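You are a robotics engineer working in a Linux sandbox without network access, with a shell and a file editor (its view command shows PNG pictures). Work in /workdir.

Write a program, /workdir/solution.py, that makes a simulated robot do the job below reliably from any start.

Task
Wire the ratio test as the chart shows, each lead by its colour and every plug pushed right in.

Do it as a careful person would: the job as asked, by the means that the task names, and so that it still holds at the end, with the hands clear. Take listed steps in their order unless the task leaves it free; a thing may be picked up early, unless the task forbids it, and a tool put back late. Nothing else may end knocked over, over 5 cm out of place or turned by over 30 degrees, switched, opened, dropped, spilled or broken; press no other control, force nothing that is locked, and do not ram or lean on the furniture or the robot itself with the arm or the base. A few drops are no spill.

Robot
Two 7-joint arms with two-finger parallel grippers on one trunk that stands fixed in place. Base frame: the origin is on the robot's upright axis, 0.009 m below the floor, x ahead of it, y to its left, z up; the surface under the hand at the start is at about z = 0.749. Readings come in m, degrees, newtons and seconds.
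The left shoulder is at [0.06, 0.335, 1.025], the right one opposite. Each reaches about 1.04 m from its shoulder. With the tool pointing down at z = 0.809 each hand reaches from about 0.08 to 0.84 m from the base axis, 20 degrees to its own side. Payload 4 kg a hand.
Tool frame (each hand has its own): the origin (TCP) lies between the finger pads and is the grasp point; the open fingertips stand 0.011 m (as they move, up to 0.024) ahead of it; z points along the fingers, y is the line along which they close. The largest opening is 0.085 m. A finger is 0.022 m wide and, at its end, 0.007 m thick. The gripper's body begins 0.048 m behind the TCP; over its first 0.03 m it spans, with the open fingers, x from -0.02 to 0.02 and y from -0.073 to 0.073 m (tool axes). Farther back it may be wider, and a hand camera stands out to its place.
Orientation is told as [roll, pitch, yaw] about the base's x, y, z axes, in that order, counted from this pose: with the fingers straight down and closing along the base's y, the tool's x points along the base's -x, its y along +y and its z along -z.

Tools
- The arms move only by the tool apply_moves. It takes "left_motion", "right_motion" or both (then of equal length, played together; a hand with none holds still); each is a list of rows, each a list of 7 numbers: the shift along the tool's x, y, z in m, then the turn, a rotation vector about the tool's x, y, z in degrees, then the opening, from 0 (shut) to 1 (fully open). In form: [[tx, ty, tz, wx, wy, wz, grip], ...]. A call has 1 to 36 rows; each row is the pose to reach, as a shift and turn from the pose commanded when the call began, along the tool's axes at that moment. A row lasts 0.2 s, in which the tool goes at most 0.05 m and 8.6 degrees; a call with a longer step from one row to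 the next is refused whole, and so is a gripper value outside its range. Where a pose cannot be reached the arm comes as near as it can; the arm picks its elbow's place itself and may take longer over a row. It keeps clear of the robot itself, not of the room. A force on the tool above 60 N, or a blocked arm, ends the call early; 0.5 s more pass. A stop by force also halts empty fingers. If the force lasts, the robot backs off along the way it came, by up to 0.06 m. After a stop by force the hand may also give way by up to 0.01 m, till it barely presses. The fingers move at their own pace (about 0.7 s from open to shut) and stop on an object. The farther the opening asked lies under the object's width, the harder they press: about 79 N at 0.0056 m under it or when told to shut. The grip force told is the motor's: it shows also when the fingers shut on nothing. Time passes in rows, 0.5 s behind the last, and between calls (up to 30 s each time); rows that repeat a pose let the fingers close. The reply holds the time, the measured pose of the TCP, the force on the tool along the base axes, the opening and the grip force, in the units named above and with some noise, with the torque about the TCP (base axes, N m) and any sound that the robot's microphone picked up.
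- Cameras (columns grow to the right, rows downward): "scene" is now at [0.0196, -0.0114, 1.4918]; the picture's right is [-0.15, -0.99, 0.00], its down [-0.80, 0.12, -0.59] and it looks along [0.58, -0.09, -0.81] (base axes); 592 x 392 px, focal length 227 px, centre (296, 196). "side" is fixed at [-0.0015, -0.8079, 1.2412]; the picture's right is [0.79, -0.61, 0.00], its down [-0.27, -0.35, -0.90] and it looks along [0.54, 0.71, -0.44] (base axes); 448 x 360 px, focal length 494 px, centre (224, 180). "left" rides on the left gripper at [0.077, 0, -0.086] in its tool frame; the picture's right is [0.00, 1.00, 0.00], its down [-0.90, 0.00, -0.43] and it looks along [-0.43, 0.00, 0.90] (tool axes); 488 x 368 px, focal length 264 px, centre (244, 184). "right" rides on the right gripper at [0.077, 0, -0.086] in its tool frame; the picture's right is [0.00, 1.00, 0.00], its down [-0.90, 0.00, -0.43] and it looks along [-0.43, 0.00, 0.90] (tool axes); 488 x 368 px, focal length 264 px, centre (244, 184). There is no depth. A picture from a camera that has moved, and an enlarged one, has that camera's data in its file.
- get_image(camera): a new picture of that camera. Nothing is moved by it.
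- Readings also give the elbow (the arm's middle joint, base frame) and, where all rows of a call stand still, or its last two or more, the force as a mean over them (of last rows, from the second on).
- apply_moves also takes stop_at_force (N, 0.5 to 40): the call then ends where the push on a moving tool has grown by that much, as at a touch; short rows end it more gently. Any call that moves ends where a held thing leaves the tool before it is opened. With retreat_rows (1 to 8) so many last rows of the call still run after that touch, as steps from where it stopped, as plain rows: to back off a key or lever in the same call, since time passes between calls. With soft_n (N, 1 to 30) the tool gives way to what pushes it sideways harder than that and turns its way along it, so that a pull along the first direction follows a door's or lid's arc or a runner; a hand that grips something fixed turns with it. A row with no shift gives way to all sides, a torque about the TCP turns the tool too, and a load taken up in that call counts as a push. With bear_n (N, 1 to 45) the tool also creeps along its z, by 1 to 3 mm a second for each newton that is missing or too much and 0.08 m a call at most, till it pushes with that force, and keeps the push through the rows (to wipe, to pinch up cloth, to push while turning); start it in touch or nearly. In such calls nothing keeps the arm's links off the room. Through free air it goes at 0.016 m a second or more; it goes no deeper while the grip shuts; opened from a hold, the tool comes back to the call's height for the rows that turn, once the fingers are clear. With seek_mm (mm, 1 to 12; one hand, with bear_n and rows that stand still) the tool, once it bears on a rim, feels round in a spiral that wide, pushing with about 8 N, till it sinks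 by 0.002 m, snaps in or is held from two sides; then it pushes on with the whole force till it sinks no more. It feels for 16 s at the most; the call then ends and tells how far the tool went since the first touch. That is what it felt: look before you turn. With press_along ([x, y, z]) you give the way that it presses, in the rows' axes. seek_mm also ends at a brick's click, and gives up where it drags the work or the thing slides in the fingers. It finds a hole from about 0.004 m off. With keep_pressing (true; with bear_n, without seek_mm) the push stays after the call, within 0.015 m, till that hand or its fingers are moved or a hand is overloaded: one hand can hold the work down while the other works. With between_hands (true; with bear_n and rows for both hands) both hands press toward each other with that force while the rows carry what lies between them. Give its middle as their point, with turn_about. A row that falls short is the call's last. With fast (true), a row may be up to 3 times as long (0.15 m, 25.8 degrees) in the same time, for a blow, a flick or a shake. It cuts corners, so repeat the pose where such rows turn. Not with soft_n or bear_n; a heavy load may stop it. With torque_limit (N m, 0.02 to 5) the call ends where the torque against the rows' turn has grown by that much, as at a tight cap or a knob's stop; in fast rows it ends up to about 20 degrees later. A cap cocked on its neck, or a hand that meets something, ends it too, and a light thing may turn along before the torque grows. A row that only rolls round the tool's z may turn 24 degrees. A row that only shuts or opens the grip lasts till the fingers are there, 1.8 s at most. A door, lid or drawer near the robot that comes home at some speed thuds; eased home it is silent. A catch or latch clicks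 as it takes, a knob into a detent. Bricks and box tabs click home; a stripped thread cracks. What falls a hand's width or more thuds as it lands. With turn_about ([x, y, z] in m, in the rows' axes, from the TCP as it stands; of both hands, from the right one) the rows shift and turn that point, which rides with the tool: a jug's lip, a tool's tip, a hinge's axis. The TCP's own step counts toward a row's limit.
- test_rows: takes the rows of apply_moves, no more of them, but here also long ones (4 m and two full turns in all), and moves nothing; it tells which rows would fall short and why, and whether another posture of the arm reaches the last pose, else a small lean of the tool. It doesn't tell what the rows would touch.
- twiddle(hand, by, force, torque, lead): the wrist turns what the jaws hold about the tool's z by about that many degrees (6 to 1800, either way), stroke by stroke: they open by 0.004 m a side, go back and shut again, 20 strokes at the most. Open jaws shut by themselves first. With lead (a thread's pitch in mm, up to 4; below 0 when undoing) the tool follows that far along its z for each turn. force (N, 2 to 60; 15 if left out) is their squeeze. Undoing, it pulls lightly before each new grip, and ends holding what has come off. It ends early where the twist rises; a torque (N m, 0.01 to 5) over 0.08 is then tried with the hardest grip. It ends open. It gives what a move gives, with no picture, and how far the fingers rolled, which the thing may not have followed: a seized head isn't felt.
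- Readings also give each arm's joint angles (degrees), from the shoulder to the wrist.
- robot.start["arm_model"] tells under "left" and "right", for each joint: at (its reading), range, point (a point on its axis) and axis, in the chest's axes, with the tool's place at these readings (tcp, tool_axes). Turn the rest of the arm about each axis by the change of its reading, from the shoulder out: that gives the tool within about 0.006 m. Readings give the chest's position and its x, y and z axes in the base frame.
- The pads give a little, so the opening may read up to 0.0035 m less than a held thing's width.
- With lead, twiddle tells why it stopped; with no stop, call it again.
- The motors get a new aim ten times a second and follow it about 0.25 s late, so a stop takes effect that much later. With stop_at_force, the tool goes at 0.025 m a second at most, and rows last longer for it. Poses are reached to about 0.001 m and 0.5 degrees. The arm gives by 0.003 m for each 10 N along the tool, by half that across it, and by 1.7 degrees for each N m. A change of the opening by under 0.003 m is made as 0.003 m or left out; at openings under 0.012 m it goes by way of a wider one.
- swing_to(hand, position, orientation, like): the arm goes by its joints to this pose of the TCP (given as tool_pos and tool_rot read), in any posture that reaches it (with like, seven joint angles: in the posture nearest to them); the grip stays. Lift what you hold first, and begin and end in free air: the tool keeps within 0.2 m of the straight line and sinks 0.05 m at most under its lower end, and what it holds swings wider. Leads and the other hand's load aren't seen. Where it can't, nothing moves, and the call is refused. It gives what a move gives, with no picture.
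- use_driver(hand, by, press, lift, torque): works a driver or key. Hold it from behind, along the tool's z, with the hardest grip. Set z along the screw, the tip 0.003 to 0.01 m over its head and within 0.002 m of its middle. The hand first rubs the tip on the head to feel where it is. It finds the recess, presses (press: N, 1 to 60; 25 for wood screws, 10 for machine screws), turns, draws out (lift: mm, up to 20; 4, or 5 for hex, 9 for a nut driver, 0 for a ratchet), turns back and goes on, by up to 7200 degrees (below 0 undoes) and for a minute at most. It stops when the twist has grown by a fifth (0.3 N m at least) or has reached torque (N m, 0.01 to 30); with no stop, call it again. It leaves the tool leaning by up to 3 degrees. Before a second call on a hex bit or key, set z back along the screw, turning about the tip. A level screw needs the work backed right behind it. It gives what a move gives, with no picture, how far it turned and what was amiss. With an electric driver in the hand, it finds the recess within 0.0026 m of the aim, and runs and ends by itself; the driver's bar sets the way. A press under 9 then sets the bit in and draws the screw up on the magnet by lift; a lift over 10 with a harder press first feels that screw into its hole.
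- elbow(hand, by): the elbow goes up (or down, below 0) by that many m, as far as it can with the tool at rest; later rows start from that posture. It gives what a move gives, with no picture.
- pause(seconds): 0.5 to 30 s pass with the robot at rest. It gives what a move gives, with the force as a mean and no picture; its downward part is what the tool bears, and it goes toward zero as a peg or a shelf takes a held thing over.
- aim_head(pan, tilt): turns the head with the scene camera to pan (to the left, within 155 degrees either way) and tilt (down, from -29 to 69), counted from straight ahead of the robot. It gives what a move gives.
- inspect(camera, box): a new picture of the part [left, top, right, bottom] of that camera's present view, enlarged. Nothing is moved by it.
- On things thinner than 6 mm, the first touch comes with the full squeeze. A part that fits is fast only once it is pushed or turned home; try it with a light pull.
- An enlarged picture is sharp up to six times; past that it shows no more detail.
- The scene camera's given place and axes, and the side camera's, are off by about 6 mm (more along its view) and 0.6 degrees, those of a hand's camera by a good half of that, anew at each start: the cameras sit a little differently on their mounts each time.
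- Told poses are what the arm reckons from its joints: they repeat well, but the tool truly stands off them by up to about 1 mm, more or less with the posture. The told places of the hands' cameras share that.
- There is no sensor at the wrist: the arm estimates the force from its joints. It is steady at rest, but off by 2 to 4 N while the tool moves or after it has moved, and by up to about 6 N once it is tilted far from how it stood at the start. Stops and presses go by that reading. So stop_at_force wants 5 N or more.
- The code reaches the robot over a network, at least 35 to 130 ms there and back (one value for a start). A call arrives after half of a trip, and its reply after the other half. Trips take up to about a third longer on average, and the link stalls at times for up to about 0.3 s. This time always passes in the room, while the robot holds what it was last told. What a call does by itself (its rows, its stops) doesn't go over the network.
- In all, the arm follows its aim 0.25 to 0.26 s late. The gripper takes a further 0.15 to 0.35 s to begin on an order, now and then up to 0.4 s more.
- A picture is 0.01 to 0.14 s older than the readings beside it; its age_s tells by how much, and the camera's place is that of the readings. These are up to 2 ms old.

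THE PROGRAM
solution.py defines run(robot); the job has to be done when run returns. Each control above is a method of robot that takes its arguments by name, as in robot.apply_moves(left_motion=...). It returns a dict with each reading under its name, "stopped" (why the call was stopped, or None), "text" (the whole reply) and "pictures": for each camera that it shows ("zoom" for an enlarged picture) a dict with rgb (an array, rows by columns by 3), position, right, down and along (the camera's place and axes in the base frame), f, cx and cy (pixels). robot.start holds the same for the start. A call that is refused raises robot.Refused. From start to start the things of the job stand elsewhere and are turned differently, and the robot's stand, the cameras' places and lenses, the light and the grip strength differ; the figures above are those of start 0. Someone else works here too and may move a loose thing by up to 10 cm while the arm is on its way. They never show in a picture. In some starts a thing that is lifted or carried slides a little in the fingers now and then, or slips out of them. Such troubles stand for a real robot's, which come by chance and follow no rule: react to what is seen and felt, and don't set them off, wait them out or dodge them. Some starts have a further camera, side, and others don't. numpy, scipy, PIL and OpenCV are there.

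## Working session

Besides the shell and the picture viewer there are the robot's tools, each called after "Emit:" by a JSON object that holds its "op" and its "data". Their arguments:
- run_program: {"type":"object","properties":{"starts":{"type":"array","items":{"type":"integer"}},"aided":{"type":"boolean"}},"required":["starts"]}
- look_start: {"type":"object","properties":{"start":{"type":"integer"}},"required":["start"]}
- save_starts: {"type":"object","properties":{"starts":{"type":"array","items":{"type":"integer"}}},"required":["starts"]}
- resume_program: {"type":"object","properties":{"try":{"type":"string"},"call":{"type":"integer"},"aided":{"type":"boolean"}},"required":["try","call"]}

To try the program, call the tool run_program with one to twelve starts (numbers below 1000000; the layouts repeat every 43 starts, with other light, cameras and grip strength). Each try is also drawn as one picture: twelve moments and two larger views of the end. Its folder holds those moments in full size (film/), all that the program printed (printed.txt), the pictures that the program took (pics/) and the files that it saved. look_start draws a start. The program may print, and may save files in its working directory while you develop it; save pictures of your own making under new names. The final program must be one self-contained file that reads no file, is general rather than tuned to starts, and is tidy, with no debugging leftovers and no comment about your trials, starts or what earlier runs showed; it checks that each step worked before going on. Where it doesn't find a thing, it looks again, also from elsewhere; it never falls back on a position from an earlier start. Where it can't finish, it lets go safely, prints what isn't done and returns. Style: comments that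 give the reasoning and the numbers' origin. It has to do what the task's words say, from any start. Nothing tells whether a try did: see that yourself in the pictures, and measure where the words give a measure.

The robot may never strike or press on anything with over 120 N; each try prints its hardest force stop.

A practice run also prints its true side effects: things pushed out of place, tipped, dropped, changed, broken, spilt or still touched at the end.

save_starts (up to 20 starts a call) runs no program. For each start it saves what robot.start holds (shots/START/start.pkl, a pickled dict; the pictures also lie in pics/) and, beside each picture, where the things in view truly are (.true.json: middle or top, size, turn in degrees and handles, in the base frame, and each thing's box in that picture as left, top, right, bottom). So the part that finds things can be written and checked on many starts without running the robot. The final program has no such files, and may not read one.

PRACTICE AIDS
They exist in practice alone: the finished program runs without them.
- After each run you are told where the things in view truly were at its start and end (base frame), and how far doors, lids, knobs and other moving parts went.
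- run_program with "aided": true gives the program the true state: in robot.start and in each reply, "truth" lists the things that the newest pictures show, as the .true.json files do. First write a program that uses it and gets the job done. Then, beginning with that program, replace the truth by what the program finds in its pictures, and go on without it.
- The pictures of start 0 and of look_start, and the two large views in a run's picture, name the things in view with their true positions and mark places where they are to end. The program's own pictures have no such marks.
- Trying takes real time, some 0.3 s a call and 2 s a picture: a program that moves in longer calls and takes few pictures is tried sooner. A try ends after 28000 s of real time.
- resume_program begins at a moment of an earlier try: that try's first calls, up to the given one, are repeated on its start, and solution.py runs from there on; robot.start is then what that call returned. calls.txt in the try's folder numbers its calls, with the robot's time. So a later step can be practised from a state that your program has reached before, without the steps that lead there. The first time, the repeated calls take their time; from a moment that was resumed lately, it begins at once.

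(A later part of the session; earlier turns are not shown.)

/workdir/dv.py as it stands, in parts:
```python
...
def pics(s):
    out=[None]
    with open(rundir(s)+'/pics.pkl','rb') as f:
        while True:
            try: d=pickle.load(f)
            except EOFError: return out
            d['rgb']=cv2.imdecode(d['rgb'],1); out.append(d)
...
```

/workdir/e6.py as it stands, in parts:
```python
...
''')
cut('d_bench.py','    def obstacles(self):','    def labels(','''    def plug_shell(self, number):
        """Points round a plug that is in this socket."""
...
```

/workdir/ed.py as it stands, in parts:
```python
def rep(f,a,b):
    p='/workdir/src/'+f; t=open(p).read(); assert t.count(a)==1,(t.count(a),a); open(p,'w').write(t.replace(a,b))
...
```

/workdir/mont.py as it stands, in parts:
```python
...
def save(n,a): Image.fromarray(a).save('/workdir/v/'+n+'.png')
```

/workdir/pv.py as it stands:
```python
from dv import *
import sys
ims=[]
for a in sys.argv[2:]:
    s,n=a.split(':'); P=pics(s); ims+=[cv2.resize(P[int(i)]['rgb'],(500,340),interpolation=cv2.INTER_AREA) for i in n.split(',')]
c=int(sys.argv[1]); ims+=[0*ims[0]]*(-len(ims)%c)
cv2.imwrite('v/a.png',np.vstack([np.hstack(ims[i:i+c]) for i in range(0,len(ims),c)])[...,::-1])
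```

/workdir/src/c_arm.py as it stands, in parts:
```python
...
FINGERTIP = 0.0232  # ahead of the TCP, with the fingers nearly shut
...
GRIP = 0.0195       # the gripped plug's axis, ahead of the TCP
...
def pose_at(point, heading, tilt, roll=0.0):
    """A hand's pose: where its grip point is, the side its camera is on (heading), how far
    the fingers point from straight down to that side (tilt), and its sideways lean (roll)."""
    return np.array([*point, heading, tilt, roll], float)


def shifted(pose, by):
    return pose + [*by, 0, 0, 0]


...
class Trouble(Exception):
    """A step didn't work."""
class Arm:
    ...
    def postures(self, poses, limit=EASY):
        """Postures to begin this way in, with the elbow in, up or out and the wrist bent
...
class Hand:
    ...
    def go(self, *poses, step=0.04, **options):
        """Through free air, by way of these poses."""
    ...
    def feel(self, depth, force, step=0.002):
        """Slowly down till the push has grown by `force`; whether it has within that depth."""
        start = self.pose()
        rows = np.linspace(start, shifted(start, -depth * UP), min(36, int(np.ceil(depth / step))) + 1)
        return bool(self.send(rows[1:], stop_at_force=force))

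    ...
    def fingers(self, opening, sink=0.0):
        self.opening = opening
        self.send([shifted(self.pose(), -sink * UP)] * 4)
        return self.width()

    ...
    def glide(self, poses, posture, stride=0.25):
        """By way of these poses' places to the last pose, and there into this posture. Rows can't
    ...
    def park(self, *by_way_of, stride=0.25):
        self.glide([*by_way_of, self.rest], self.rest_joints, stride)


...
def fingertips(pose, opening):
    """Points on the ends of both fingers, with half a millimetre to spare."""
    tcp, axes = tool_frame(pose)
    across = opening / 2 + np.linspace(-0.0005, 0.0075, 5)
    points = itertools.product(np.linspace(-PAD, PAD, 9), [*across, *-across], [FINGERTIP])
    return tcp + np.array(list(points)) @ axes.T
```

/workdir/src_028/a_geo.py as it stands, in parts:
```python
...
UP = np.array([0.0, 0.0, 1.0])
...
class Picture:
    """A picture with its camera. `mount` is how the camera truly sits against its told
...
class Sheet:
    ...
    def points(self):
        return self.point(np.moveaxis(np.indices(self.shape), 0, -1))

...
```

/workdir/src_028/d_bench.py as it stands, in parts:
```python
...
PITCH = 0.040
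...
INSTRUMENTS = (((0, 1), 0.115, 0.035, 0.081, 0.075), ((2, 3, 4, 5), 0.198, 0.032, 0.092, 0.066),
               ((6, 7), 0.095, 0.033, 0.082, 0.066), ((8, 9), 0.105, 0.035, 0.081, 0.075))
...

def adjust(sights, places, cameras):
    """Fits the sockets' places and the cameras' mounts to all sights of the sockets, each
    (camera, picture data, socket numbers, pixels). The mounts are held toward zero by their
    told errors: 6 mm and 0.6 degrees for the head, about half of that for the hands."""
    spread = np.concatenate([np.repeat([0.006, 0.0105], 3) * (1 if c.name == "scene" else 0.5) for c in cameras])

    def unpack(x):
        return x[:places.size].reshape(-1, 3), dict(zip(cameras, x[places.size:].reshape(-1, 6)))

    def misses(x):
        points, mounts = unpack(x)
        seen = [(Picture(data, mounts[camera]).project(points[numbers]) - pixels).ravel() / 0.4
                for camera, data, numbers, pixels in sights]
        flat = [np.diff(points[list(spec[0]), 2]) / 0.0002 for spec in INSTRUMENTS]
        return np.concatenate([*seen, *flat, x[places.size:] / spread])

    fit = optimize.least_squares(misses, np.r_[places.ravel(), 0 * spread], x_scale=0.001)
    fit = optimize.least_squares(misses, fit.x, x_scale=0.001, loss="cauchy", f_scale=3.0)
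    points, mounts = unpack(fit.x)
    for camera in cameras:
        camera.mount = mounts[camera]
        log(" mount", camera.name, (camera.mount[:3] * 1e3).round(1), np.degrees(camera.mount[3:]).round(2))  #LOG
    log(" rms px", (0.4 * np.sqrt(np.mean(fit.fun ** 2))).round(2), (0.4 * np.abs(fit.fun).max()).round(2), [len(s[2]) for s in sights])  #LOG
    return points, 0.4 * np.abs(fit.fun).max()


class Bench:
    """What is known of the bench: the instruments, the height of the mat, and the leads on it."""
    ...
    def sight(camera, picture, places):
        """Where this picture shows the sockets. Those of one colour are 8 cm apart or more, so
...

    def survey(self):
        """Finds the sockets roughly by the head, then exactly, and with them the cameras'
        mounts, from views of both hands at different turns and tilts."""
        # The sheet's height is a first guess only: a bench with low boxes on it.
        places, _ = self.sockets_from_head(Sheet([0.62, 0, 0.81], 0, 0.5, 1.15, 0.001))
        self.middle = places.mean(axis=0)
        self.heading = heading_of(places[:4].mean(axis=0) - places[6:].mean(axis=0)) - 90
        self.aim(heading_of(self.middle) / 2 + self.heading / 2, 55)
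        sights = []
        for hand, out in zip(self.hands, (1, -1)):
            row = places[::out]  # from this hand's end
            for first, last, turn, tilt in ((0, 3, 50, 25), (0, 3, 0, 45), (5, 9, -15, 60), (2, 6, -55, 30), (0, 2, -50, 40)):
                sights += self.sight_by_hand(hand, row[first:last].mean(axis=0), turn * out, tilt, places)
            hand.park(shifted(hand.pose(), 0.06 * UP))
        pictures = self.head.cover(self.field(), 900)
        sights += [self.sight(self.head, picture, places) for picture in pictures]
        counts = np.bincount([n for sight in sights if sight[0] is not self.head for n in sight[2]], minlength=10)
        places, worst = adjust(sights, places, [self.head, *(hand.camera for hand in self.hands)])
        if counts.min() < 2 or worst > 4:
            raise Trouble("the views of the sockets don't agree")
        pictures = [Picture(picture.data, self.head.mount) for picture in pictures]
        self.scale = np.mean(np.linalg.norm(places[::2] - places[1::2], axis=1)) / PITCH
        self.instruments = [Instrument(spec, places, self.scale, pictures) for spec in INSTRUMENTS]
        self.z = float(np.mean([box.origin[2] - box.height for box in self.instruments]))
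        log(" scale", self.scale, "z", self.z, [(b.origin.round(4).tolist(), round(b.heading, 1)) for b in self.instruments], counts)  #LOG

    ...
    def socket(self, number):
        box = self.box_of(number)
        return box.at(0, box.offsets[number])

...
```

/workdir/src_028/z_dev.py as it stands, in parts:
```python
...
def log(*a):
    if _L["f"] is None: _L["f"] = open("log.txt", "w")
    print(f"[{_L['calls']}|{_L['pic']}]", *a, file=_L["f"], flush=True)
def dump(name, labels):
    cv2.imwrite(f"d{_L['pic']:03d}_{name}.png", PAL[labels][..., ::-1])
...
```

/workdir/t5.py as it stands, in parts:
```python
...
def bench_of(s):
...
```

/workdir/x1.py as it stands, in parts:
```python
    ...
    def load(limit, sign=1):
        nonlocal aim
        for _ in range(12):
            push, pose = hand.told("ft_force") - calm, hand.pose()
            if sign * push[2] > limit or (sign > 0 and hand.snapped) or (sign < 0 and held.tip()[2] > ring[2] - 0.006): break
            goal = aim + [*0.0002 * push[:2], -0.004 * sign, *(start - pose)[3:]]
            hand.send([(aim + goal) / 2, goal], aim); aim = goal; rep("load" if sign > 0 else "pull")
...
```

Emit:
{"op": "run_program", "data": {"starts": [14,20,22,24,25,26,27,28,29]}}

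```text
start 14: the program ran to its end; ended at 1288 s after 925 calls; force stops 0; side effects: none; picture: runs/028_start14/film.png
truly, at the start (base frame, m): red lead middle [0.449, 0.143, 0.739]; red plug middle [0.397, 0.362, 0.742], turned -167.0 degrees; red plug middle [0.501, -0.077, 0.742], turned 13.0 degrees; black lead middle [0.295, 0.083, 0.739]; black plug middle [0.245, 0.267, 0.742], turned -114.0 degrees; black plug middle [0.319, -0.094, 0.742], turned -98.0 degrees; yellow lead middle [0.396, 0.035, 0.739]; yellow plug middle [0.372, 0.279, 0.742], turned 6.0 degrees; yellow plug middle [0.42, -0.209, 0.742], turned 6.0 degrees; blue lead middle [0.323, 0.1, 0.741]; blue plug middle [0.33, 0.293, 0.743], turned -107.0 degrees; blue plug middle [0.36, -0.084, 0.742], turned -136.0 degrees; white lead middle [0.434, 0.085, 0.739]; white plug middle [0.412, 0.283, 0.742], turned 2.0 degrees; white plug middle [0.455, -0.109, 0.742], turned -25.0 degrees; standard transformer middle [0.526, 0.375, 0.784], turned -61.0 degrees
truly, at the end (base frame, m): red lead middle [0.473, 0.36, 0.823]; red plug middle [0.495, 0.38, 0.822], turned 76.0 degrees; red plug middle [0.483, 0.24, 0.813], turned 100.0 degrees; black lead middle [0.512, 0.294, 0.833]; black plug middle [0.515, 0.346, 0.822], turned -23.0 degrees; black plug middle [0.489, 0.202, 0.813], turned -176.0 degrees; yellow lead middle [0.602, 0.042, 0.875]; yellow plug middle [0.498, 0.145, 0.813], turned 38.0 degrees; yellow plug middle [0.58, -0.106, 0.822], turned -165.0 degrees; blue lead middle [0.547, -0.025, 0.839]; blue plug middle [0.551, -0.006, 0.813], turned 25.0 degrees; blue plug middle [0.586, -0.144, 0.822], turned 151.0 degrees; white lead middle [0.526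, 0.133, 0.867]; white plug middle [0.548, 0.033, 0.813], turned -9.0 degrees; white plug middle [0.504, 0.107, 0.813], turned -149.0 degrees; rating plate middle [0.412, 0.853, 0.755], turned -81.0 degrees
steps 20

start 20: the program ran to its end; ended at 1059 s after 737 calls; force stops 0; side effects: none; picture: runs/028_start20/film.png
truly, at the start (base frame, m): red lead middle [0.378, 0.154, 0.749]; red plug middle [0.382, 0.376, 0.752], turned 179.0 degrees; red plug middle [0.359, -0.067, 0.752], turned -10.0 degrees; black lead middle [0.238, 0.023, 0.74]; black plug middle [0.275, 0.222, 0.752], turned -166.0 degrees; black plug middle [0.292, -0.133, 0.752], turned 82.0 degrees; yellow lead middle [0.395, 0.004, 0.749]; yellow plug middle [0.391, 0.246, 0.752], turned 11.0 degrees; yellow plug middle [0.398, -0.241, 0.752], turned -179.0 degrees; blue lead middle [0.329, 0.083, 0.748]; blue plug middle [0.304, 0.297, 0.752], turned 15.0 degrees; blue plug middle [0.333, -0.103, 0.752], turned -120.0 degrees; white lead middle [0.42, -0.014, 0.75]; white plug middle [0.442, 0.189, 0.752], turned -2.0 degrees; white plug middle [0.431, -0.184, 0.752], turned -90.0 degrees; transformer under test middle [0.535, -0.18, 0.795], turned -93.0 degrees
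truly, at the end (base frame, m): red lead middle [0.512, 0.329, 0.836]; red plug middle [0.532, 0.357, 0.834], turned 68.0 degrees; red plug middle [0.536, 0.209, 0.824], turned 48.0 degrees; black lead middle [0.58, 0.28, 0.881]; black plug middle [0.546, 0.319, 0.834], turned 48.0 degrees; black plug middle [0.531, 0.169, 0.824], turned -142.0 degrees; yellow lead middle [0.526, -0.045, 0.855]; yellow plug middle [0.523, 0.111, 0.824], turned -61.0 degrees; yellow plug middle [0.512, -0.159, 0.834], turned 150.0 degrees; blue lead middle [0.514, -0.141, 0.829]; blue plug middle [0.549, -0.057, 0.824], turned -27.0 degrees; blue plug middle [0.51, -0.198, 0.834], turned 176.0 degrees; white lead middle [0.551, 0.035, 0.846]; white plug middle [0.518, 0.071, 0.824], turned 115.0 degrees; white plug middle [0.548, -0.017, 0.824], turned 169.0 degrees; resistor board middle [0.533, -0.706, 0.753], turned -87.0 degrees
steps 13

start 22: the program ran to its end; ended at 1025 s after 705 calls; force stops 0; side effects: none; picture: runs/028_start22/film.png
truly, at the start (base frame, m): red lead middle [0.367, -0.048, 0.741]; red plug middle [0.401, 0.175, 0.745], turned -48.0 degrees; red plug middle [0.366, -0.271, 0.745], turned -13.0 degrees; black lead middle [0.36, 0.054, 0.741]; black plug middle [0.428, 0.257, 0.745], turned -15.0 degrees; black plug middle [0.301, -0.149, 0.745], turned -172.0 degrees; yellow lead middle [0.416, -0.109, 0.741]; yellow plug middle [0.444, 0.137, 0.745], turned -6.0 degrees; yellow plug middle [0.388, -0.354, 0.745], turned -6.0 degrees; blue lead middle [0.3, -0.033, 0.741]; blue plug middle [0.351, 0.169, 0.745], turned -164.0 degrees; blue plug middle [0.291, -0.227, 0.745], turned -134.0 degrees; white lead middle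 [0.415, -0.067, 0.742]; white plug middle [0.474, 0.091, 0.745], turned -170.0 degrees; white plug middle [0.452, -0.213, 0.745], turned 49.0 degrees; transformer under test middle [0.525, -0.319, 0.789], turned -93.0 degrees
truly, at the end (base frame, m): red lead middle [0.579, 0.128, 0.825]; red plug middle [0.565, 0.221, 0.828], turned -68.0 degrees; red plug middle [0.546, 0.064, 0.819], turned -155.0 degrees; black lead middle [0.572, 0.084, 0.837]; black plug middle [0.555, 0.182, 0.828], turned -94.0 degrees; black plug middle [0.547, 0.023, 0.819], turned -173.0 degrees; yellow lead middle [0.55, -0.19, 0.855]; yellow plug middle [0.55, -0.037, 0.819], turned -16.0 degrees; yellow plug middle [0.5, -0.297, 0.828], turned 161.0 degrees; blue lead middle [0.511, -0.268, 0.825]; blue plug middle [0.532, -0.217, 0.819], turned -45.0 degrees; blue plug middle [0.498, -0.338, 0.828], turned -3.0 degrees; white lead middle [0.548, -0.176, 0.857]; white plug middle [0.552, -0.077, 0.819], turned -3.0 degrees; white plug middle [0.536, -0.176, 0.819], turned 172.0 degrees; resistor board middle [0.43, -0.841, 0.746], turned -97.0 degrees
steps 12

start 24: the program ran to its end; ended at 1292 s after 869 calls; force stops 0; side effects: none; picture: runs/028_start24/film.png
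truly, at the start (base frame, m): red lead middle [0.359, 0.213, 0.75]; red plug middle [0.289, 0.43, 0.754], turned 18.0 degrees; red plug middle [0.429, -0.003, 0.754], turned 18.0 degrees; black lead middle [0.335, 0.117, 0.75]; black plug middle [0.294, 0.335, 0.754], turned 13.0 degrees; black plug middle [0.35, -0.097, 0.754], turned -161.0 degrees; yellow lead middle [0.453, 0.053, 0.75]; yellow plug middle [0.409, 0.292, 0.754], turned 15.0 degrees; yellow plug middle [0.45, -0.189, 0.754], turned 2.0 degrees; blue lead middle [0.394, 0.105, 0.751]; blue plug middle [0.362, 0.306, 0.754], turned 43.0 degrees; blue plug middle [0.383, -0.115, 0.754], turned -10.0 degrees; white lead middle [0.481, 0.101, 0.75]; white plug middle [0.437, 0.291, 0.754], turned -8.0 degrees; white plug middle [0.501, -0.097, 0.754], turned -172.0 degrees; standard transformer middle [0.553, 0.394, 0.799], turned -92.0 degrees
truly, at the end (base frame, m): red lead middle [0.584, 0.355, 0.935]; red plug middle [0.528, 0.416, 0.84], turned -57.0 degrees; red plug middle [0.546, 0.262, 0.831], turned -132.0 degrees; black lead middle [0.602, 0.321, 0.906]; black plug middle [0.526, 0.374, 0.84], turned 31.0 degrees; black plug middle [0.555, 0.221, 0.83], turned -165.0 degrees; yellow lead middle [0.643, 0.035, 0.91]; yellow plug middle [0.613, -0.122, 0.84], turned 96.0 degrees; yellow plug middle [0.567, 0.161, 0.83], turned -174.0 degrees; blue lead middle [0.617, -0.128, 0.865]; blue plug middle [0.563, -0.024, 0.83], turned -164.0 degrees; blue plug middle [0.619, -0.163, 0.84], turned -171.0 degrees; white lead middle [0.579, 0.114, 0.857]; white plug middle [0.576, 0.12, 0.83], turned 33.0 degrees; white plug middle [0.563, 0.018, 0.83], turned 31.0 degrees; resistor board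 middle [0.618, -0.65, 0.755], turned -84.0 degrees
steps 18

start 25: the program ran to its end; ended at 991 s after 696 calls; force stops 0; side effects: none; picture: runs/028_start25/film.png
truly, at the start (base frame, m): red lead middle [0.347, 0.088, 0.752]; red plug middle [0.353, 0.297, 0.756], turned -25.0 degrees; red plug middle [0.369, -0.124, 0.756], turned 0.0 degrees; black lead middle [0.31, -0.065, 0.752]; black plug middle [0.291, 0.157, 0.756], turned 0.0 degrees; black plug middle [0.352, -0.276, 0.756], turned 28.0 degrees; yellow lead middle [0.419, -0.032, 0.752]; yellow plug middle [0.387, 0.199, 0.756], turned -19.0 degrees; yellow plug middle [0.42, -0.262, 0.756], turned -20.0 degrees; blue lead middle [0.324, 0.01, 0.755]; blue plug middle [0.292, 0.219, 0.756], turned -32.0 degrees; blue plug middle [0.368, -0.213, 0.755], turned -168.0 degrees; white lead middle [0.456, 0.028, 0.752]; white plug middle [0.486, 0.22, 0.756], turned -32.0 degrees; white plug middle [0.505, -0.168, 0.756], turned 12.0 degrees; standard transformer middle [0.566, 0.266, 0.801], turned -85.0 degrees
truly, at the end (base frame, m): red lead middle [0.6, 0.224, 0.901]; red plug middle [0.538, 0.284, 0.841], turned -22.0 degrees; red plug middle [0.529, 0.138, 0.831], turned -132.0 degrees; black lead middle [0.605, 0.172, 0.888]; black plug middle [0.542, 0.243, 0.841], turned -121.0 degrees; black plug middle [0.534, 0.097, 0.831], turned -132.0 degrees; yellow lead middle [0.603, -0.107, 0.864]; yellow plug middle [0.542, 0.036, 0.831], turned 3.0 degrees; yellow plug middle [0.541, -0.251, 0.841], turned -101.0 degrees; blue lead middle [0.582, -0.201, 0.839]; blue plug middle [0.55, -0.14, 0.831], turned -134.0 degrees; blue plug middle [0.54, -0.293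, 0.841], turned -155.0 degrees; white lead middle [0.613, -0.056, 0.855]; white plug middle [0.547, -0.006, 0.831], turned -39.0 degrees; white plug middle [0.55, -0.098, 0.831], turned 155.0 degrees; rating plate middle [0.512, 0.746, 0.767], turned -87.0 degrees
steps 12

start 26: the program ran to its end; ended at 1873 s after 1457 calls; force stops 0; side effects: none; picture: runs/028_start26/film.png
truly, at the start (base frame, m): red lead middle [0.35, -0.049, 0.743]; red plug middle [0.328, 0.176, 0.746], turned 6.0 degrees; red plug middle [0.366, -0.274, 0.747], turned -176.0 degrees; black lead middle [0.292, 0.149, 0.743]; black plug middle [0.293, 0.353, 0.747], turned -30.0 degrees; black plug middle [0.275, -0.047, 0.747], turned -41.0 degrees; yellow lead middle [0.381, -0.027, 0.743]; yellow plug middle [0.386, 0.215, 0.747], turned -2.0 degrees; yellow plug middle [0.431, -0.254, 0.747], turned 31.0 degrees; blue lead middle [0.339, 0.108, 0.744]; blue plug middle [0.369, 0.33, 0.747], turned -6.0 degrees; blue plug middle [0.297, -0.111, 0.746], turned 172.0 degrees; white lead middle [0.423, 0.051, 0.743]; white plug middle [0.428, 0.216, 0.747], turned 2.0 degrees; white plug middle [0.444, -0.139, 0.747], turned 7.0 degrees; standard transformer middle [0.526, 0.269, 0.789], turned -75.0 degrees
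truly, at the end (base frame, m): red lead middle [0.37, -0.118, 0.743]; red plug middle [0.331, 0.105, 0.746], turned 7.0 degrees; red plug middle [0.409, -0.341, 0.747], turned -169.0 degrees; black lead middle [0.309, 0.109, 0.746]; black plug middle [0.278, 0.33, 0.746], turned -1.0 degrees; black plug middle [0.333, -0.113, 0.746], turned -176.0 degrees; yellow lead middle [0.367, 0.066, 0.746]; yellow plug middle [0.411, 0.299, 0.746], turned 0.0 degrees; yellow plug middle [0.393, -0.161, 0.747], turned -146.0 degrees; blue lead middle [0.367, 0.264, 0.744]; blue plug middle [0.415, 0.483, 0.747], turned -15.0 degrees; blue plug middle [0.323, 0.043, 0.747], turned -112.0 degrees; white lead middle [0.284, 0.006, 0.743]; white plug middle [0.294, 0.185, 0.747], turned -149.0 degrees; white plug middle [0.323, -0.183, 0.747], turned 27.0 degrees; rating plate middle [0.484, 0.762, 0.759], turned -88.0 degrees
Stopped: too many steps went wrong. Not plugged in: red in STANDARD S1, red in COMPARATOR NK, black in STANDARD S2, black in COMPARATOR NL, yellow in COMPARATOR XK, yellow in UNDER TEST S1, blue in BURDEN IN, blue in UNDER TEST S2, white in COMPARATOR XL, white in BURDEN OUT.

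start 27: the program ran to its end; ended at 924 s after 648 calls; force stops 0; side effects: none; picture: runs/028_start27/film.png
truly, at the start (base frame, m): red lead middle [0.463, 0.047, 0.745]; red plug middle [0.482, 0.267, 0.748], turned -177.0 degrees; red plug middle [0.495, -0.171, 0.748], turned 21.0 degrees; black lead middle [0.418, 0.067, 0.746]; black plug middle [0.411, 0.278, 0.748], turned 5.0 degrees; black plug middle [0.381, -0.153, 0.748], turned 178.0 degrees; yellow lead middle [0.499, 0.027, 0.745]; yellow plug middle [0.544, 0.239, 0.748], turned -26.0 degrees; yellow plug middle [0.522, -0.196, 0.748], turned -7.0 degrees; blue lead middle [0.429, 0.033, 0.745]; blue plug middle [0.443, 0.256, 0.748], turned 0.0 degrees; blue plug middle [0.437, -0.166, 0.748], turned -127.0 degrees; white lead middle [0.557, -0.029, 0.745]; white plug middle [0.545, 0.175, 0.748], turned 2.0 degrees; white plug middle [0.589, -0.232, 0.748], turned 2.0 degrees; burden box middle [0.682, -0.062, 0.776], turned -81.0 degrees
truly, at the end (base frame, m): red lead middle [0.635, 0.225, 0.851]; red plug middle [0.627, 0.34, 0.832], turned 64.0 degrees; red plug middle [0.622, 0.19, 0.822], turned -144.0 degrees; black lead middle [0.64, 0.219, 0.844]; black plug middle [0.636, 0.3, 0.831], turned -138.0 degrees; black plug middle [0.629, 0.15, 0.822], turned -169.0 degrees; yellow lead middle [0.65, -0.084, 0.848]; yellow plug middle [0.64, 0.091, 0.822], turned 174.0 degrees; yellow plug middle [0.658, -0.184, 0.832], turned 179.0 degrees; blue lead middle [0.676, -0.2, 0.861]; blue plug middle [0.661, -0.086, 0.822], turned -8.0 degrees; blue plug middle [0.65, -0.223, 0.832], turned 150.0 degrees; white lead middle [0.712, -0.005, 0.89]; white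 plug middle [0.647, 0.052, 0.822], turned 16.0 degrees; white plug middle [0.654, -0.047, 0.822], turned -150.0 degrees; resistor board middle [0.619, -0.726, 0.75], turned -89.0 degrees
steps 11

start 28: the program ran to its end; ended at 1140 s after 770 calls; force stops 0; side effects: none; picture: runs/028_start28/film.png
truly, at the start (base frame, m): red lead middle [0.393, 0.133, 0.738]; red plug middle [0.407, 0.358, 0.74], turned 176.0 degrees; red plug middle [0.38, -0.092, 0.74], turned -6.0 degrees; black lead middle [0.316, 0.133, 0.738]; black plug middle [0.373, 0.348, 0.74], turned -35.0 degrees; black plug middle [0.339, -0.061, 0.741], turned -14.0 degrees; yellow lead middle [0.402, 0.021, 0.739]; yellow plug middle [0.387, 0.258, 0.741], turned -173.0 degrees; yellow plug middle [0.354, -0.191, 0.74], turned -52.0 degrees; blue lead middle [0.27, 0.011, 0.737]; blue plug middle [0.269, 0.226, 0.74], turned -18.0 degrees; blue plug middle [0.256, -0.193, 0.74], turned -155.0 degrees; white lead middle [0.434, 0.059, 0.738]; white plug middle [0.43, 0.249, 0.74], turned 161.0 degrees; white plug middle [0.49, -0.121, 0.74], turned 5.0 degrees; standard transformer middle [0.574, 0.287, 0.783], turned -73.0 degrees
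truly, at the end (base frame, m): red lead middle [0.526, 0.199, 0.845]; red plug middle [0.546, 0.299, 0.82], turned 99.0 degrees; red plug middle [0.504, 0.164, 0.811], turned -128.0 degrees; black lead middle [0.582, 0.231, 0.845]; black plug middle [0.557, 0.261, 0.821], turned -170.0 degrees; black plug middle [0.504, 0.125, 0.811], turned -130.0 degrees; yellow lead middle [0.534, -0.091, 0.842]; yellow plug middle [0.503, 0.067, 0.811], turned 43.0 degrees; yellow plug middle [0.555, -0.195, 0.82], turned 177.0 degrees; blue lead middle [0.578, -0.219, 0.844]; blue plug middle [0.549, -0.108, 0.811], turned 15.0 degrees; blue plug middle [0.557, -0.235, 0.821], turned 172.0 degrees; white lead middle [0.528, 0.036, 0.857]; white plug middle [0.503, 0.028, 0.811], turned -23.0 degrees; white plug middle [0.542, -0.069, 0.811], turned 160.0 degrees; resistor board middle [0.513, -0.745, 0.742], turned -89.0 degrees
steps 14

start 29: the program ran to its end; ended at 947 s after 651 calls; force stops 0; side effects: none; picture: runs/028_start29/film.png
truly, at the start (base frame, m): red lead middle [0.444, -0.077, 0.733]; red plug middle [0.448, 0.134, 0.737], turned -148.0 degrees; red plug middle [0.458, -0.299, 0.737], turned 9.0 degrees; black lead middle [0.389, -0.018, 0.733]; black plug middle [0.388, 0.208, 0.737], turned -179.0 degrees; black plug middle [0.353, -0.23, 0.737], turned -41.0 degrees; yellow lead middle [0.511, -0.094, 0.733]; yellow plug middle [0.51, 0.15, 0.737], turned -4.0 degrees; yellow plug middle [0.507, -0.337, 0.737], turned 4.0 degrees; blue lead middle [0.42, 0.078, 0.733]; blue plug middle [0.426, 0.304, 0.737], turned -2.0 degrees; blue plug middle [0.414, -0.149, 0.737], turned -2.0 degrees; white lead middle [0.544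, -0.007, 0.734]; white plug middle [0.56, 0.183, 0.737], turned -169.0 degrees; white plug middle [0.463, -0.174, 0.737], turned -62.0 degrees; standard transformer middle [0.662, 0.196, 0.781], turned -94.0 degrees
truly, at the end (base frame, m): red lead middle [0.672, 0.141, 0.929]; red plug middle [0.639, 0.218, 0.82], turned -55.0 degrees; red plug middle [0.643, 0.075, 0.81], turned -157.0 degrees; black lead middle [0.633, 0.131, 0.814]; black plug middle [0.636, 0.177, 0.82], turned 57.0 degrees; black plug middle [0.635, 0.035, 0.81], turned -178.0 degrees; yellow lead middle [0.61, -0.15, 0.854]; yellow plug middle [0.623, -0.023, 0.81], turned -13.0 degrees; yellow plug middle [0.606, -0.297, 0.82], turned -124.0 degrees; blue lead middle [0.606, -0.271, 0.817]; blue plug middle [0.606, -0.204, 0.81], turned -21.0 degrees; blue plug middle [0.606, -0.338, 0.821], turned -98.0 degrees; white lead middle [0.633, -0.054, 0.872]; white plug middle [0.613, -0.164, 0.81], turned 18.0 degrees; white plug middle [0.615, -0.063, 0.81], turned 174.0 degrees; resistor board middle [0.482, -0.821, 0.738], turned -98.0 degrees
steps 11
```

```bash
cd /workdir; python3 sm.py 028_start26:0:7; grep -e mount -e " rms" -e " scale " -e "TROUBLE survey" runs/028_start26/log.txt | cut -c1-260; grep -o -e "TROUBLE.*" -e "NOTE [a-z].*" runs/028_start26/log.txt | sed -E 's/[-0-9.]+//g' | cut -c1-50 | sort | uniq -c | sort -rn | head -8
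```

```text
== 028_start26 50
0 85|29 blue 7 l 1.0 [0.37 0.32] [265 -15 0.] -27 n[0 3] -1 0.74 t4.1/117 lay [0.03 0.06 0. ]
1 110|36 white 5 l 1.8 [0.43 0.21] [273 -15 8.] -12 n[0 3] -1 0.71 t3.9/121 lay [ -0.14 -0.01 -30. ]
2 137|43 white 5 r 4.9 [0.29 0.2] [90 0 0.] 12 n[0 -2] -2 0.73 t3.8/113 lay [ -0.02 0.02 -30. ]
3 169|50 white 5 r 5.6 [0.27 0.21] [105 0 0.] 12 n[1 -3] 0 0.71 t3.8/121 lay [ 0.02 0. -60. ]
4 202|57 white 5 r 6.3 [0.29 0.21] [79 0 0.] 12 n[-0 -2] -1 0.75 t3.8/113 lay [ 0. -0.02 -30. ]
5 235|64 black 3 Hr 8.0 [0.28 -0.04] [50 -15 0.] 28 n[-0 -2] -1 0.7 t3.7/121 lay [ 0.03 -0.05 0. ]
6 264|71 red 2 Hr 8.0 [0.36 -0.27] [93 -15 0.] 36 n[-0 -0] 1 0.76 t3.8/121 lay [0.03 0. 0. ]
[79|23]  mount scene [-7.7  3.9  7.3] [-0.07  0.66 -0.64]
[79|23]  mount left [1.9 2.9 1.1] [0.38 0.28 0.1 ]
[79|23]  mount right [-0.6  0.8  0.7] [-0.01  0.03  0.19]
[79|23]  rms px 0.36 0.95 [5, 5, 6, 6, 5, 4, 4, 4, 6, 4, 6, 4, 8, 6, 5, 3]
[79|23]  scale 0.9821493121574352 z 0.7378733749957136 [([0.502, 0.2624, 0.8111], 14.9), ([0.4822, 0.0753, 0.8025], 3.9), ([0.5, -0.1023, 0.8025], 5.4), ([0.5443, -0.2416, 0.8124], -13.2)] [4 4 6 7 6 2 6 6 4 4]
     18 NOTE lay [      ]
      9 NOTE lay [        ]
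      8 NOTE lay [     ]
      7 NOTE lay [    ]
      2 TROUBLE the fingers shut on nothing
      2 NOTE lay [  ]
      1 TROUBLE it isn't where it seemed to lie
      1 NOTE lay [       ]
```

```bash
cd /workdir && python3 - <<'E'
import re,glob,json,numpy as np
for d in sorted(glob.glob('runs/02[158]_start*')):
    L=open(d+'/log.txt').read()
    m=re.search(r' scale (\S+) z (\S+) (\[\(.*\)\])',L)
    if not m: continue
    t=[float(x) for x in re.findall(r'touch (\S+) 0\.01',L)]; at=[float(x) for x in re.findall(r'NOTE at (\S+)',L)] or [9]
    s=d.split('start')[1]; f=glob.glob(f'shots/{s}/pics/*scene*.true.json'); tz=ct=np.nan; sz=None
    if f:
        T=json.load(open(f[0])); T=T if isinstance(T,list) else T['things']
        P=[x for x in T if x['name'].endswith('plug')]
        tz=np.median([x['centre'][2] for x in P]); sz=np.median([max(x['size']) for x in P])
        C=[x for x in T if 'transformer' in x['name']]
        if C: ct=C[0]['size'][2]
    z=[b[0][2] for b in eval(m[3])]
    print(d[5:],'sc %.3f'%float(m[1]),'t %.1f (%.1f..%.1f)'%(np.median(t),min(t),max(t)),'@%.1f'%np.median(at),'plugz-z %.1f'%((tz-float(m[2]))*1e3),sz,ct,re.search(r'rms px (\S+ \S+)',L)[1])
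E
```

```text
025_start14 sc 0.973 t 0.2 (-1.4..0.6) @1.3 plugz-z 4.8 0.055 0.096 0.11 0.53
025_start16 sc 0.982 t 0.1 (-0.6..0.3) @0.7 plugz-z 5.0 0.055 0.097 0.11 0.49
025_start18 sc 0.977 t -1.3 (-3.1..-1.0) @0.3 plugz-z 4.2 0.055 0.097 0.15 0.85
025_start20 sc 0.994 t 0.3 (-1.0..0.6) @0.5 plugz-z 5.5 0.056 0.099 0.14 0.59
025_start21 sc 1.003 t 0.4 (0.2..3.0) @1.0 plugz-z 5.7 0.056 0.099 0.18 0.98
025_start22 sc 1.019 t 0.7 (0.2..4.2) @0.0 plugz-z 6.1 0.057 0.101 0.24 0.94
025_start23 sc 0.975 t 0.1 (-0.8..3.7) @1.2 plugz-z 5.0 0.055 0.097 0.17 1.12
025_start9 sc 0.971 t 1.0 (0.5..1.2) @0.8 plugz-z 5.6 0.055 0.096 0.17 0.69
028_start14 sc 0.973 t -0.6 (-1.4..-0.4) @0.9 plugz-z 4.2 0.055 0.096 0.16 0.58
028_start20 sc 0.995 t -0.2 (-1.3..0.3) @0.6 plugz-z 5.0 0.056 0.099 0.15 0.58
028_start22 sc 1.019 t 0.8 (0.3..4.3) @-0.1 plugz-z 6.1 0.057 0.101 0.25 0.99
028_start24 sc 1.046 t 1.8 (1.6..2.0) @-0.2 plugz-z 7.5 0.059 0.104 0.24 1.23
028_start25 sc 1.044 t 1.2 (0.8..1.2) @-0.1 plugz-z 6.7 0.059 0.103 0.12 0.6
028_start26 sc 0.982 t 3.7 (3.4..4.1) @9.0 plugz-z 9.1 0.055 0.097 0.36 0.95
028_start27 sc 1.013 t -0.4 (-0.6..-0.3) @0.6 plugz-z 4.5 0.057 nan 0.19 0.75
028_start28 sc 0.977 t 0.9 (0.8..3.3) @1.7 plugz-z 5.2 0.055 0.097 0.27 1.05
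028_start29 sc 1.009 t -0.7 (-1.7..-0.5) @0.5 plugz-z 4.8 0.057 0.1 0.17 1.24
```

```bash
cd /workdir && cat dv.py | head -30; cat > t20.py <<'E'
from t5 import *
builtins.log=lambda *a:None
import glob
D={}
for d in sorted(glob.glob('runs/02[0158]_start*')+glob.glob('runs/01[6-9]_start*')):
    s=d[5:]; L=open(d+'/log.txt').read()
    m=re.search(r'\|(\d+)\]  scale',L); t=[float(x) for x in re.findall(r'touch (\S+) 0\.01',L)]
    if not m or len(t)<3: continue
    try: P=pics(s)
    except Exception: continue
    b=bench_of(s); pl=np.array([b.socket(n) for n in range(10)]); i=int(m[1]); S=[]
    last=max(j for j in range(i+1) if P[j] and P[j]['camera']!='scene')
    for j in range(1,i+1):
        p=P[j]
        if p['camera']!='scene' or j>last:
            _,data,n,px=Bench.sight(None,Picture(p,b.mounts[p['camera']]),pl)
            S.append((p['camera'],{k:data[k] for k in('position','right','down','along','f','cx','cy')}|{'rgb':None},n,px))
    D[s]=dict(S=S,pl=pl,z=b.z+np.median(t)/1e3)
pickle.dump(D,open('surv.pkl','wb')); print(len(D))
E
python3 t20.py
```

```text
import sys,glob,re,builtins; sys.path.insert(0,'/workdir/src')
from mont import *
np.set_printoptions(suppress=True,linewidth=200)
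builtins.log=print; builtins.dump=builtins.mark=builtins.spy=lambda *a:None
PAL=np.uint8([[255,0,0],[0,0,0],[255,220,0],[0,80,255],[255,255,255],[90,150,90],[128,0,128]])
def rundir(s): return sorted(glob.glob(f'/workdir/runs/{s}' if '_' in str(s) else f'/workdir/runs/*_start{s}'))[-1]
def pics(s):
    out=[None]
    with open(rundir(s)+'/pics.pkl','rb') as f:
        while True:
            try: d=pickle.load(f)
            except EOFError: return out
            d['rgb']=cv2.imdecode(d['rgb'],1); out.append(d)
def marked(s):
    P=pics(s)
    for l in open(rundir(s)+'/log.txt'):
        m=re.match(r'\[\d+\|(\d+)\] MARK (.*)',l)
        if m:
            for u,v in eval(m[2]): cv2.drawMarker(P[int(m[1])]['rgb'],(round(u),round(v)),(0,255,255),0,9,1)
    for i,p in enumerate(P):
        if p: cv2.putText(p['rgb'],f'{s}:{i}',(5,22),0,0.7,(255,255,0),2)
    return P
if __name__=='__main__':
    # dv.py cols scale start:sel start:sel ...   sel = list of numbers | head | pin | wide [+slice]
    ims=[]
    for a in sys.argv[3:]:
        s,sel=a.split(':',1); P=marked(s)
        m=re.match(r'(head|pin|wide|all)(.*)',sel)
        if m:
            k=m[1]; I=[i for i,p in enumerate(P) if p and (k=='all' or (k=='head')==(p['camera']=='scene') and (k=='head' or (p['f']>1000)==(k=='pin')))]
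37
```

```bash
cd /workdir && cat > t21.py <<'E'
from t5 import *
D=pickle.load(open('surv.pkl','rb')); C=['scene','left','right']
def fit(d,focal=1e-6,k1=1e-6,shift=1e-7,turn=1e-7,px=0.4,zt=None):
    S=d['S']; pl=d['pl']; H=[k for k,s in enumerate(S) if s[0]!='scene']
    sp=np.r_[np.concatenate([np.r_[np.repeat([0.006,0.0105],3)*(1 if c=='scene' else .5),focal,k1] for c in C]),np.tile(np.repeat([shift,turn],3),len(H) if shift>1e-6 else 0)]
    def mat(p):
        sc=np.mean(np.linalg.norm(p[::2]-p[1::2],axis=1))/PITCH
        return np.mean([p[list(s[0]),2].mean()-s[4]*sc for s in INSTRUMENTS]),sc
    def res(x,only=0):
        p=pl+x[:30].reshape(-1,3)*1e-3; y=x[30:]*sp; M=dict(zip(C,y[:24].reshape(3,8))); V=dict(zip(H,y[24:].reshape(-1,6))); o=[]
        for k,(c,data,n,q) in enumerate(S):
            pic=Picture(data,M[c][:6]+V.get(k,0)); l=(p[n]-pic.position)@pic.axes; u=l[:,:2]/l[:,2:]
            o.append((pic.centre+pic.f*(1+M[c][6])*u*(1+M[c][7]*(u**2).sum(1,keepdims=True))-q).ravel())
        o=np.concatenate(o)
        if only: return o,p,M
        return np.r_[o/px,np.concatenate([np.diff(p[list(s[0]),2])/2e-4 for s in INSTRUMENTS]),x[30:]]
    x=optimize.least_squares(res,np.zeros(30+len(sp)),max_nfev=4).x
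    o,p,M=res(x,1); z,sc=mat(p)
    return (z-d['z'])*1e3,np.sqrt((o**2).mean()),sc,M,p
if __name__=='__main__':
  for name,kw in dict(base={},focal=dict(focal=.01),k1=dict(k1=.02),shift=dict(shift=5e-4,px=.2),both=dict(shift=5e-4,turn=1e-3,px=.15),allp=dict(shift=5e-4,turn=1e-3,px=.15,focal=.01,k1=.02)).items():
    R={s:fit(d,**kw) for s,d in D.items()}; e=np.array([r[:2] for r in R.values()])
    print(name,'z mean %.2f sd %.2f max %.1f'%(e[:,0].mean(),e[:,0].std(),abs(e[:,0]).max()),'rms %.3f %.3f'%(e[:,1].mean(),e[:,1].max()),'26:',np.round(R['028_start26'][:3],3),'f,k sd',np.std([r[3]['left'][6:] for r in R.values()],0).round(4))
E
time python3 t21.py
```

```text
base z mean -0.19 sd 0.98 max 3.7 rms 0.162 0.525 26: [-3.692  0.373  0.982] f,k sd [0. 0.]
focal z mean -0.19 sd 1.06 max 4.1 rms 0.160 0.512 26: [-4.051  0.369  0.982] f,k sd [0.0073 0.    ]
k1 z mean -0.19 sd 0.97 max 3.7 rms 0.161 0.519 26: [-3.69   0.372  0.982] f,k sd [0.     0.0017]
shift z mean -0.29 sd 0.91 max 3.0 rms 0.038 0.089 26: [-3.003  0.05   0.982] f,k sd [0. 0.]
both z mean -0.29 sd 0.93 max 3.0 rms 0.031 0.067 26: [-2.988  0.035  0.982] f,k sd [0. 0.]
allp z mean -0.25 sd 0.88 max 3.0 rms 0.029 0.044 26: [-2.956  0.035  0.982] f,k sd [0.0048 0.0006]
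real	0m26.722s
user	0m52.726s
sys	0m0.131s
```

```bash
cd /workdir && python3 - <<'E'
from ed import *
rep('d_bench.py','''def adjust(sights, places, cameras):
    """Fits the sockets' places and the cameras' mounts to all sights of the sockets, each
    (camera, picture data, socket numbers, pixels). The mounts are held toward zero by their
    told errors: 6 mm and 0.6 degrees for the head, about half of that for the hands."""''','''def adjust(sights, places, cameras, felt=()):
    """Fits the sockets' places and the cameras' mounts to all sights of the sockets, each
    (camera, picture data, socket numbers, pixels), and to the heights at which the comparator's
    panel was `felt`. The mounts are held toward zero by their told errors: 6 mm and 0.6 degrees
    for the head, about half of that for the hands."""''')
rep('d_bench.py','''        return np.concatenate([*seen, *flat, x[places.size:] / spread])''','''        return np.concatenate([*seen, *flat, (points[3, 2] - np.array(felt)) / 0.0001, x[places.size:] / spread])''')
rep('d_bench.py','''    def survey(self):
        """Finds the sockets roughly by the head, then exactly, and with them the cameras'
        mounts, from views of both hands at different turns and tilts."""''','''    def feel_height(self, hand, place):
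        """The height at which this hand's shut fingers meet the bare panel at this place;
        nothing where the arm has no easy posture for that."""
        for turn in (0, 45, -45, 90, -90):
            pose = pose_at(place + (FINGERTIP - GRIP + 0.012) * UP, self.heading + turn, 0)
            over = shifted(pose, 0.06 * UP)
            for _, posture, _ in hand.arm.postures([over, pose]):
                hand.glide([shifted(over, 0.08 * UP), over], posture)
                hand.fingers(0.0)
                hand.go(pose, step=0.01)
                touched = hand.feel(0.02, 5, step=0.001)
                height = fingertips(hand.pose(), 0)[:, 2].mean()
                log("  felt", hand.side, round((height - place[2]) * 1e3, 1))  #LOG
                hand.go(over, step=0.02)
                hand.park(shifted(over, 0.08 * UP))
                if not touched:
                    raise Trouble("the comparator isn't where it was seen")
                return [height]
        return []

    def survey(self):
        """Finds the sockets roughly by the head, then exactly, and with them the cameras'
        mounts, from views of both hands at different turns and tilts. The views leave the
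        height open by up to 4 mm, a third of a plug's thickness, so that is felt."""''')
rep('d_bench.py','''        places, worst = adjust(sights, places, [self.head, *(hand.camera for hand in self.hands)])
        if counts.min() < 2 or worst > 4:
            raise Trouble("the views of the sockets don't agree")
''','''        cameras = [self.head, *(hand.camera for hand in self.hands)]
        places, worst = adjust(sights, places, cameras)
        if counts.min() < 2 or worst > 4:
            raise Trouble("the views of the sockets don't agree")
        felt = [height for hand in self.hands for height in self.feel_height(hand, places[3:5].mean(axis=0))]
        places, _ = adjust(sights, places, cameras, felt)
''')
E
python3 build.py; python3 sm.py 028_start14 028_start20 028_start22 028_start24 028_start25 028_start27 028_start28 028_start29 | cut -c1-200; python3 pv.py 1 028_start26:4
```

```text
1882 lines
== 028_start14 20
1 139|32 white 6 l -14.6 [0.42 0.25] [278 0 16.] -3 n[-0 -0] -1 0.7 t-1.4/116 lay [-0.08 -0.07 0. ]
5 316|58 blue 7 l 4.2 [0.33 0.29] [238 0 0.] -11 n[-1 -1] 0 0.69 t-0.6/119 lay [ 0.04 -0.09 0. ]
10 603|91 black 1 r -17.5 [0.25 0.14] [40 0 0.] 45 !!it isn't where it seemed to 
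11 624|96 black 1 r -15.2 [0.22 0.16] [85 -15 0.] 45 n[-1 5] -179 0.62 t-2.1/ !!the fingers shut on nothing
12 651|101 red None l -13.0 [0.38 0.56] [282 0 0.] False n[1 2] 2 1.0 t-1.0/023 lay [ 0.01 -0.09 0. ]
13 674|106 black 1 l -14.1 [0.23 0.07] [272 -15 0.] 45 n[4 -24] 4 0.66 t-3.0/ !!the fingers shut on nothing
14 698|111 black 1 r -6.5 [0.25 0.14] [40 0 0.] 45 n[-19 -22] 80 0.36 t-0.8/ !!the fingers shut on nothing
15 725|116 black 1 r -4.7 [0.22 0.16] [85 -15 0.] 45 n[2 6] -167 0.63 t-2.3/ !!the fingers shut on nothing
16 752|121 black 1 l -2.7 [0.23 0.07] [272 -15 0.] 45 n[4 -23] 4 0.66 t-2.8/ !!the fingers shut on nothing
17 777|126 black None r -0.9 [0.27 0.15] [39 0 0.] False n[-2 -2] -1 1.0 t-0.6/026 lay [0.06 0.07 0. ]
== 028_start20 13
1 132|32 white 5 l -14.6 [0.47 0.17] [268 0 16.] 0 n[0 0] 1 0.71 t-1.3/118 lay [-0.04 0.05 0. ]
3 209|44 blue 7 r 5.2 [0.3 0.29] [105 0 0.] 2 n[0 -1] 0 0.74 t0.1/118 lay [0.1 0. 0. ]
9 530|86 red None l -13.0 [0.5 0.58] [317 0 0.] False n[1 3] 6 1.0 t-0.1/022 lay [-0.02 -0.11 0. ]
== 028_start22 12
1 130|32 white 5 l -13.2 [0.44 0.03] [266 0 0.] -21 n[-0 0] 2 0.8 t4.3/115 lay [-0.04 0. 0. ]
6 407|71 blue 9 l -17.8 [0.28 -0.23] [175 0 0.] False n[1 -1] 0 0.8 t0.9/115 lay [ 0.04 0.14 -30. ]
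== 028_start24 18
1 142|32 black 1 r -17.8 [0.3 0.31] [154 0 0.] 54 n[1 0] -2 0.76 t1.9/12 lay [ 0.03 -0.15 0. ]
5 363|58 red 0 l -17.1 [0.35 0.18] [68 0 0.] -34 n[1 1] 1 0.79 t1.7/12 lay [0.02 0. 0. ]
9 559|84 yellow 8 l -12.9 [0.42 0.25] [280 0 0.] -16 n[0 2] -1 0.81 t10.0/096 lay [-0.03 0. 0. ] !!the held thing left the tool
10 581|89 yellow 8 l -5.9 [0.42 0.25] [281 0 0.] -16 n[-1 2] -1 0.81 t1.6/125 lay [-0.02 0.02 0. ]
13 716|108 white None Rl -11.5 [0.52 0] [-89 0 30.] False rake 5.9 rake -0.4
14 742|112 white None Rl -11.3 [0.52 -0.03] [-89 0 30.] False rake 9.7 rake 11.7
15 769|116 white None Rl -5.9 [0.52 0.04] [-89 0 30.] False rake 3.4 rake 3.5
16 794|120 white None Rl -3.7 [0.54 0.08] [-78 0 30.] False rake -0.2 rake -0.6
== 028_start25 12
2 177|39 black 3 r 5.2 [0.35 -0.27] [119 0 0.] 23 n[1 -0] 0 0.77 t1.2/13 lay [0.04 0.02 0. ]
6 370|65 white None Rl 7.0 [0.5 -0.12] [-89 0 30.] False rake 0.5 rake -0.9
== 028_start27 11
4 305|41 white 6 r -13.2 [0.52 -0.14] [25 0 0.] 9 n[-3 1] 8 0.78 t-0.3/116 lay [-0.04 0.02 0. ]
== 028_start28 14
1 139|32 white None Rl -11.3 [0.5 -0.08] [-80 0 30.] False rake 10.4 !!the force on the tool change
2 162|36 white None Rl -9.1 [0.5 -0.05] [257 0 30.] False rake -0.6 rake -0.7
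3 188|40 white 6 r -8.9 [0.4 -0.06] [79 0 0.] 2 n[-2 1] 8 0.79 t3.3/113 lay [ 0.02 -0.03 30. ]
10 585|89 black 1 l -17.8 [0.36 0.34] [250 0 0.] 33 n[2 2] -1 0.63 t1.1/113 lay [0.08 0.03 0. ]
== 028_start29 11
1 129|32 white 6 l -13.9 [0.56 0.17] [296 0 16.] -26 n[1 0] -2 0.7 t-1.7/119 lay [-0.09 0. 0. ]
```

View /workdir/v/a.png

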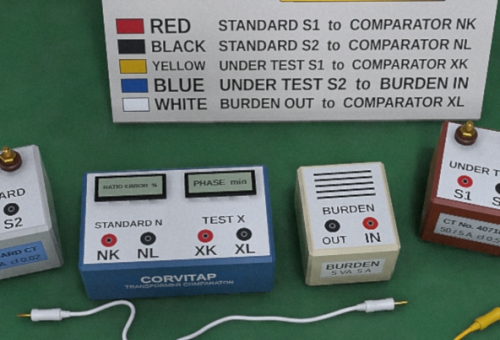

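```bash
cd /workdir && cat hv.py | head -20; grep -E "^\[(603|777)\|[0-9]+\] black" runs/028_start14/log.txt; python3 - <<'E'
from dv import *
P=pics('028_start14')
import os
m=[f for f in sorted(os.listdir('runs/028_start14')) if f.startswith(('d091','d097','d107'))]; print(m)
a=cv2.imread('runs/028_start14/'+m[0])[...,::-1]
top=np.hstack([cv2.resize(P[k]['rgb'],(350,264)) for k in (92,97,107)])
save('a',np.vstack([top,cv2.resize(a,(1050,500))[130:]]))
E
cp v/a.png v/b.png; python3 hv.py 1 028_start14:91
```

```text
from dv import *
from a_geo import *
# hv.py cols start:pic,... : head look that ended with this picture (rectified at table level) 
ims=[]
for a in sys.argv[2:]:
    s,sel=a.split(':'); P=pics(s)
    for i in eval('['+sel+']'):
        if i<0: i=len(P)+i
        if P[i]['camera']!='scene': im=cv2.resize(marked(s)[i]['rgb'],(530,400)); ims.append(np.pad(im,((0,0),(35,35),(0,0)))); continue
        m=re.findall(r'\(\[([-\d., ]+)\]',[l for l in open(rundir(s)+'/log.txt') if ' scale ' in l][0]); o=np.array([eval(x) for x in m])
        hd=heading_of(o[0]-o[3])-90; sh=Sheet((o[0]+o[3])/2-0.03*level(hd)-0.07*UP,hd,0.56,0.84,0.0014); im=np.zeros((*sh.shape,3),np.uint8); j=i
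        while P[j] and P[j]['camera']=='scene' and P[j]['f']>600 and j>i-6:
            d,seen=sh.draw(Picture(P[j],np.zeros(6))); im[seen]=d[seen]; j-=1
        im=im[:400,:600].copy(); cv2.putText(im,f'{s}:{i}',(5,22),0,0.7,(255,255,0),2); ims.append(im)
save('a',mont(ims,int(sys.argv[1])))
[603|91] black [([0.246, 0.129], -140, 0.61), ([0.231, 0.075], 92, 0.52), ([0.217, 0.16], -95, 0.48)]
[777|126] black [([0.246, 0.129], -138, 0.71), ([0.232, 0.072], 92, 0.52), ([0.217, 0.163], -73, 0.5)]
['d091_map.png', 'd097_near.png', 'd107_near.png']
```

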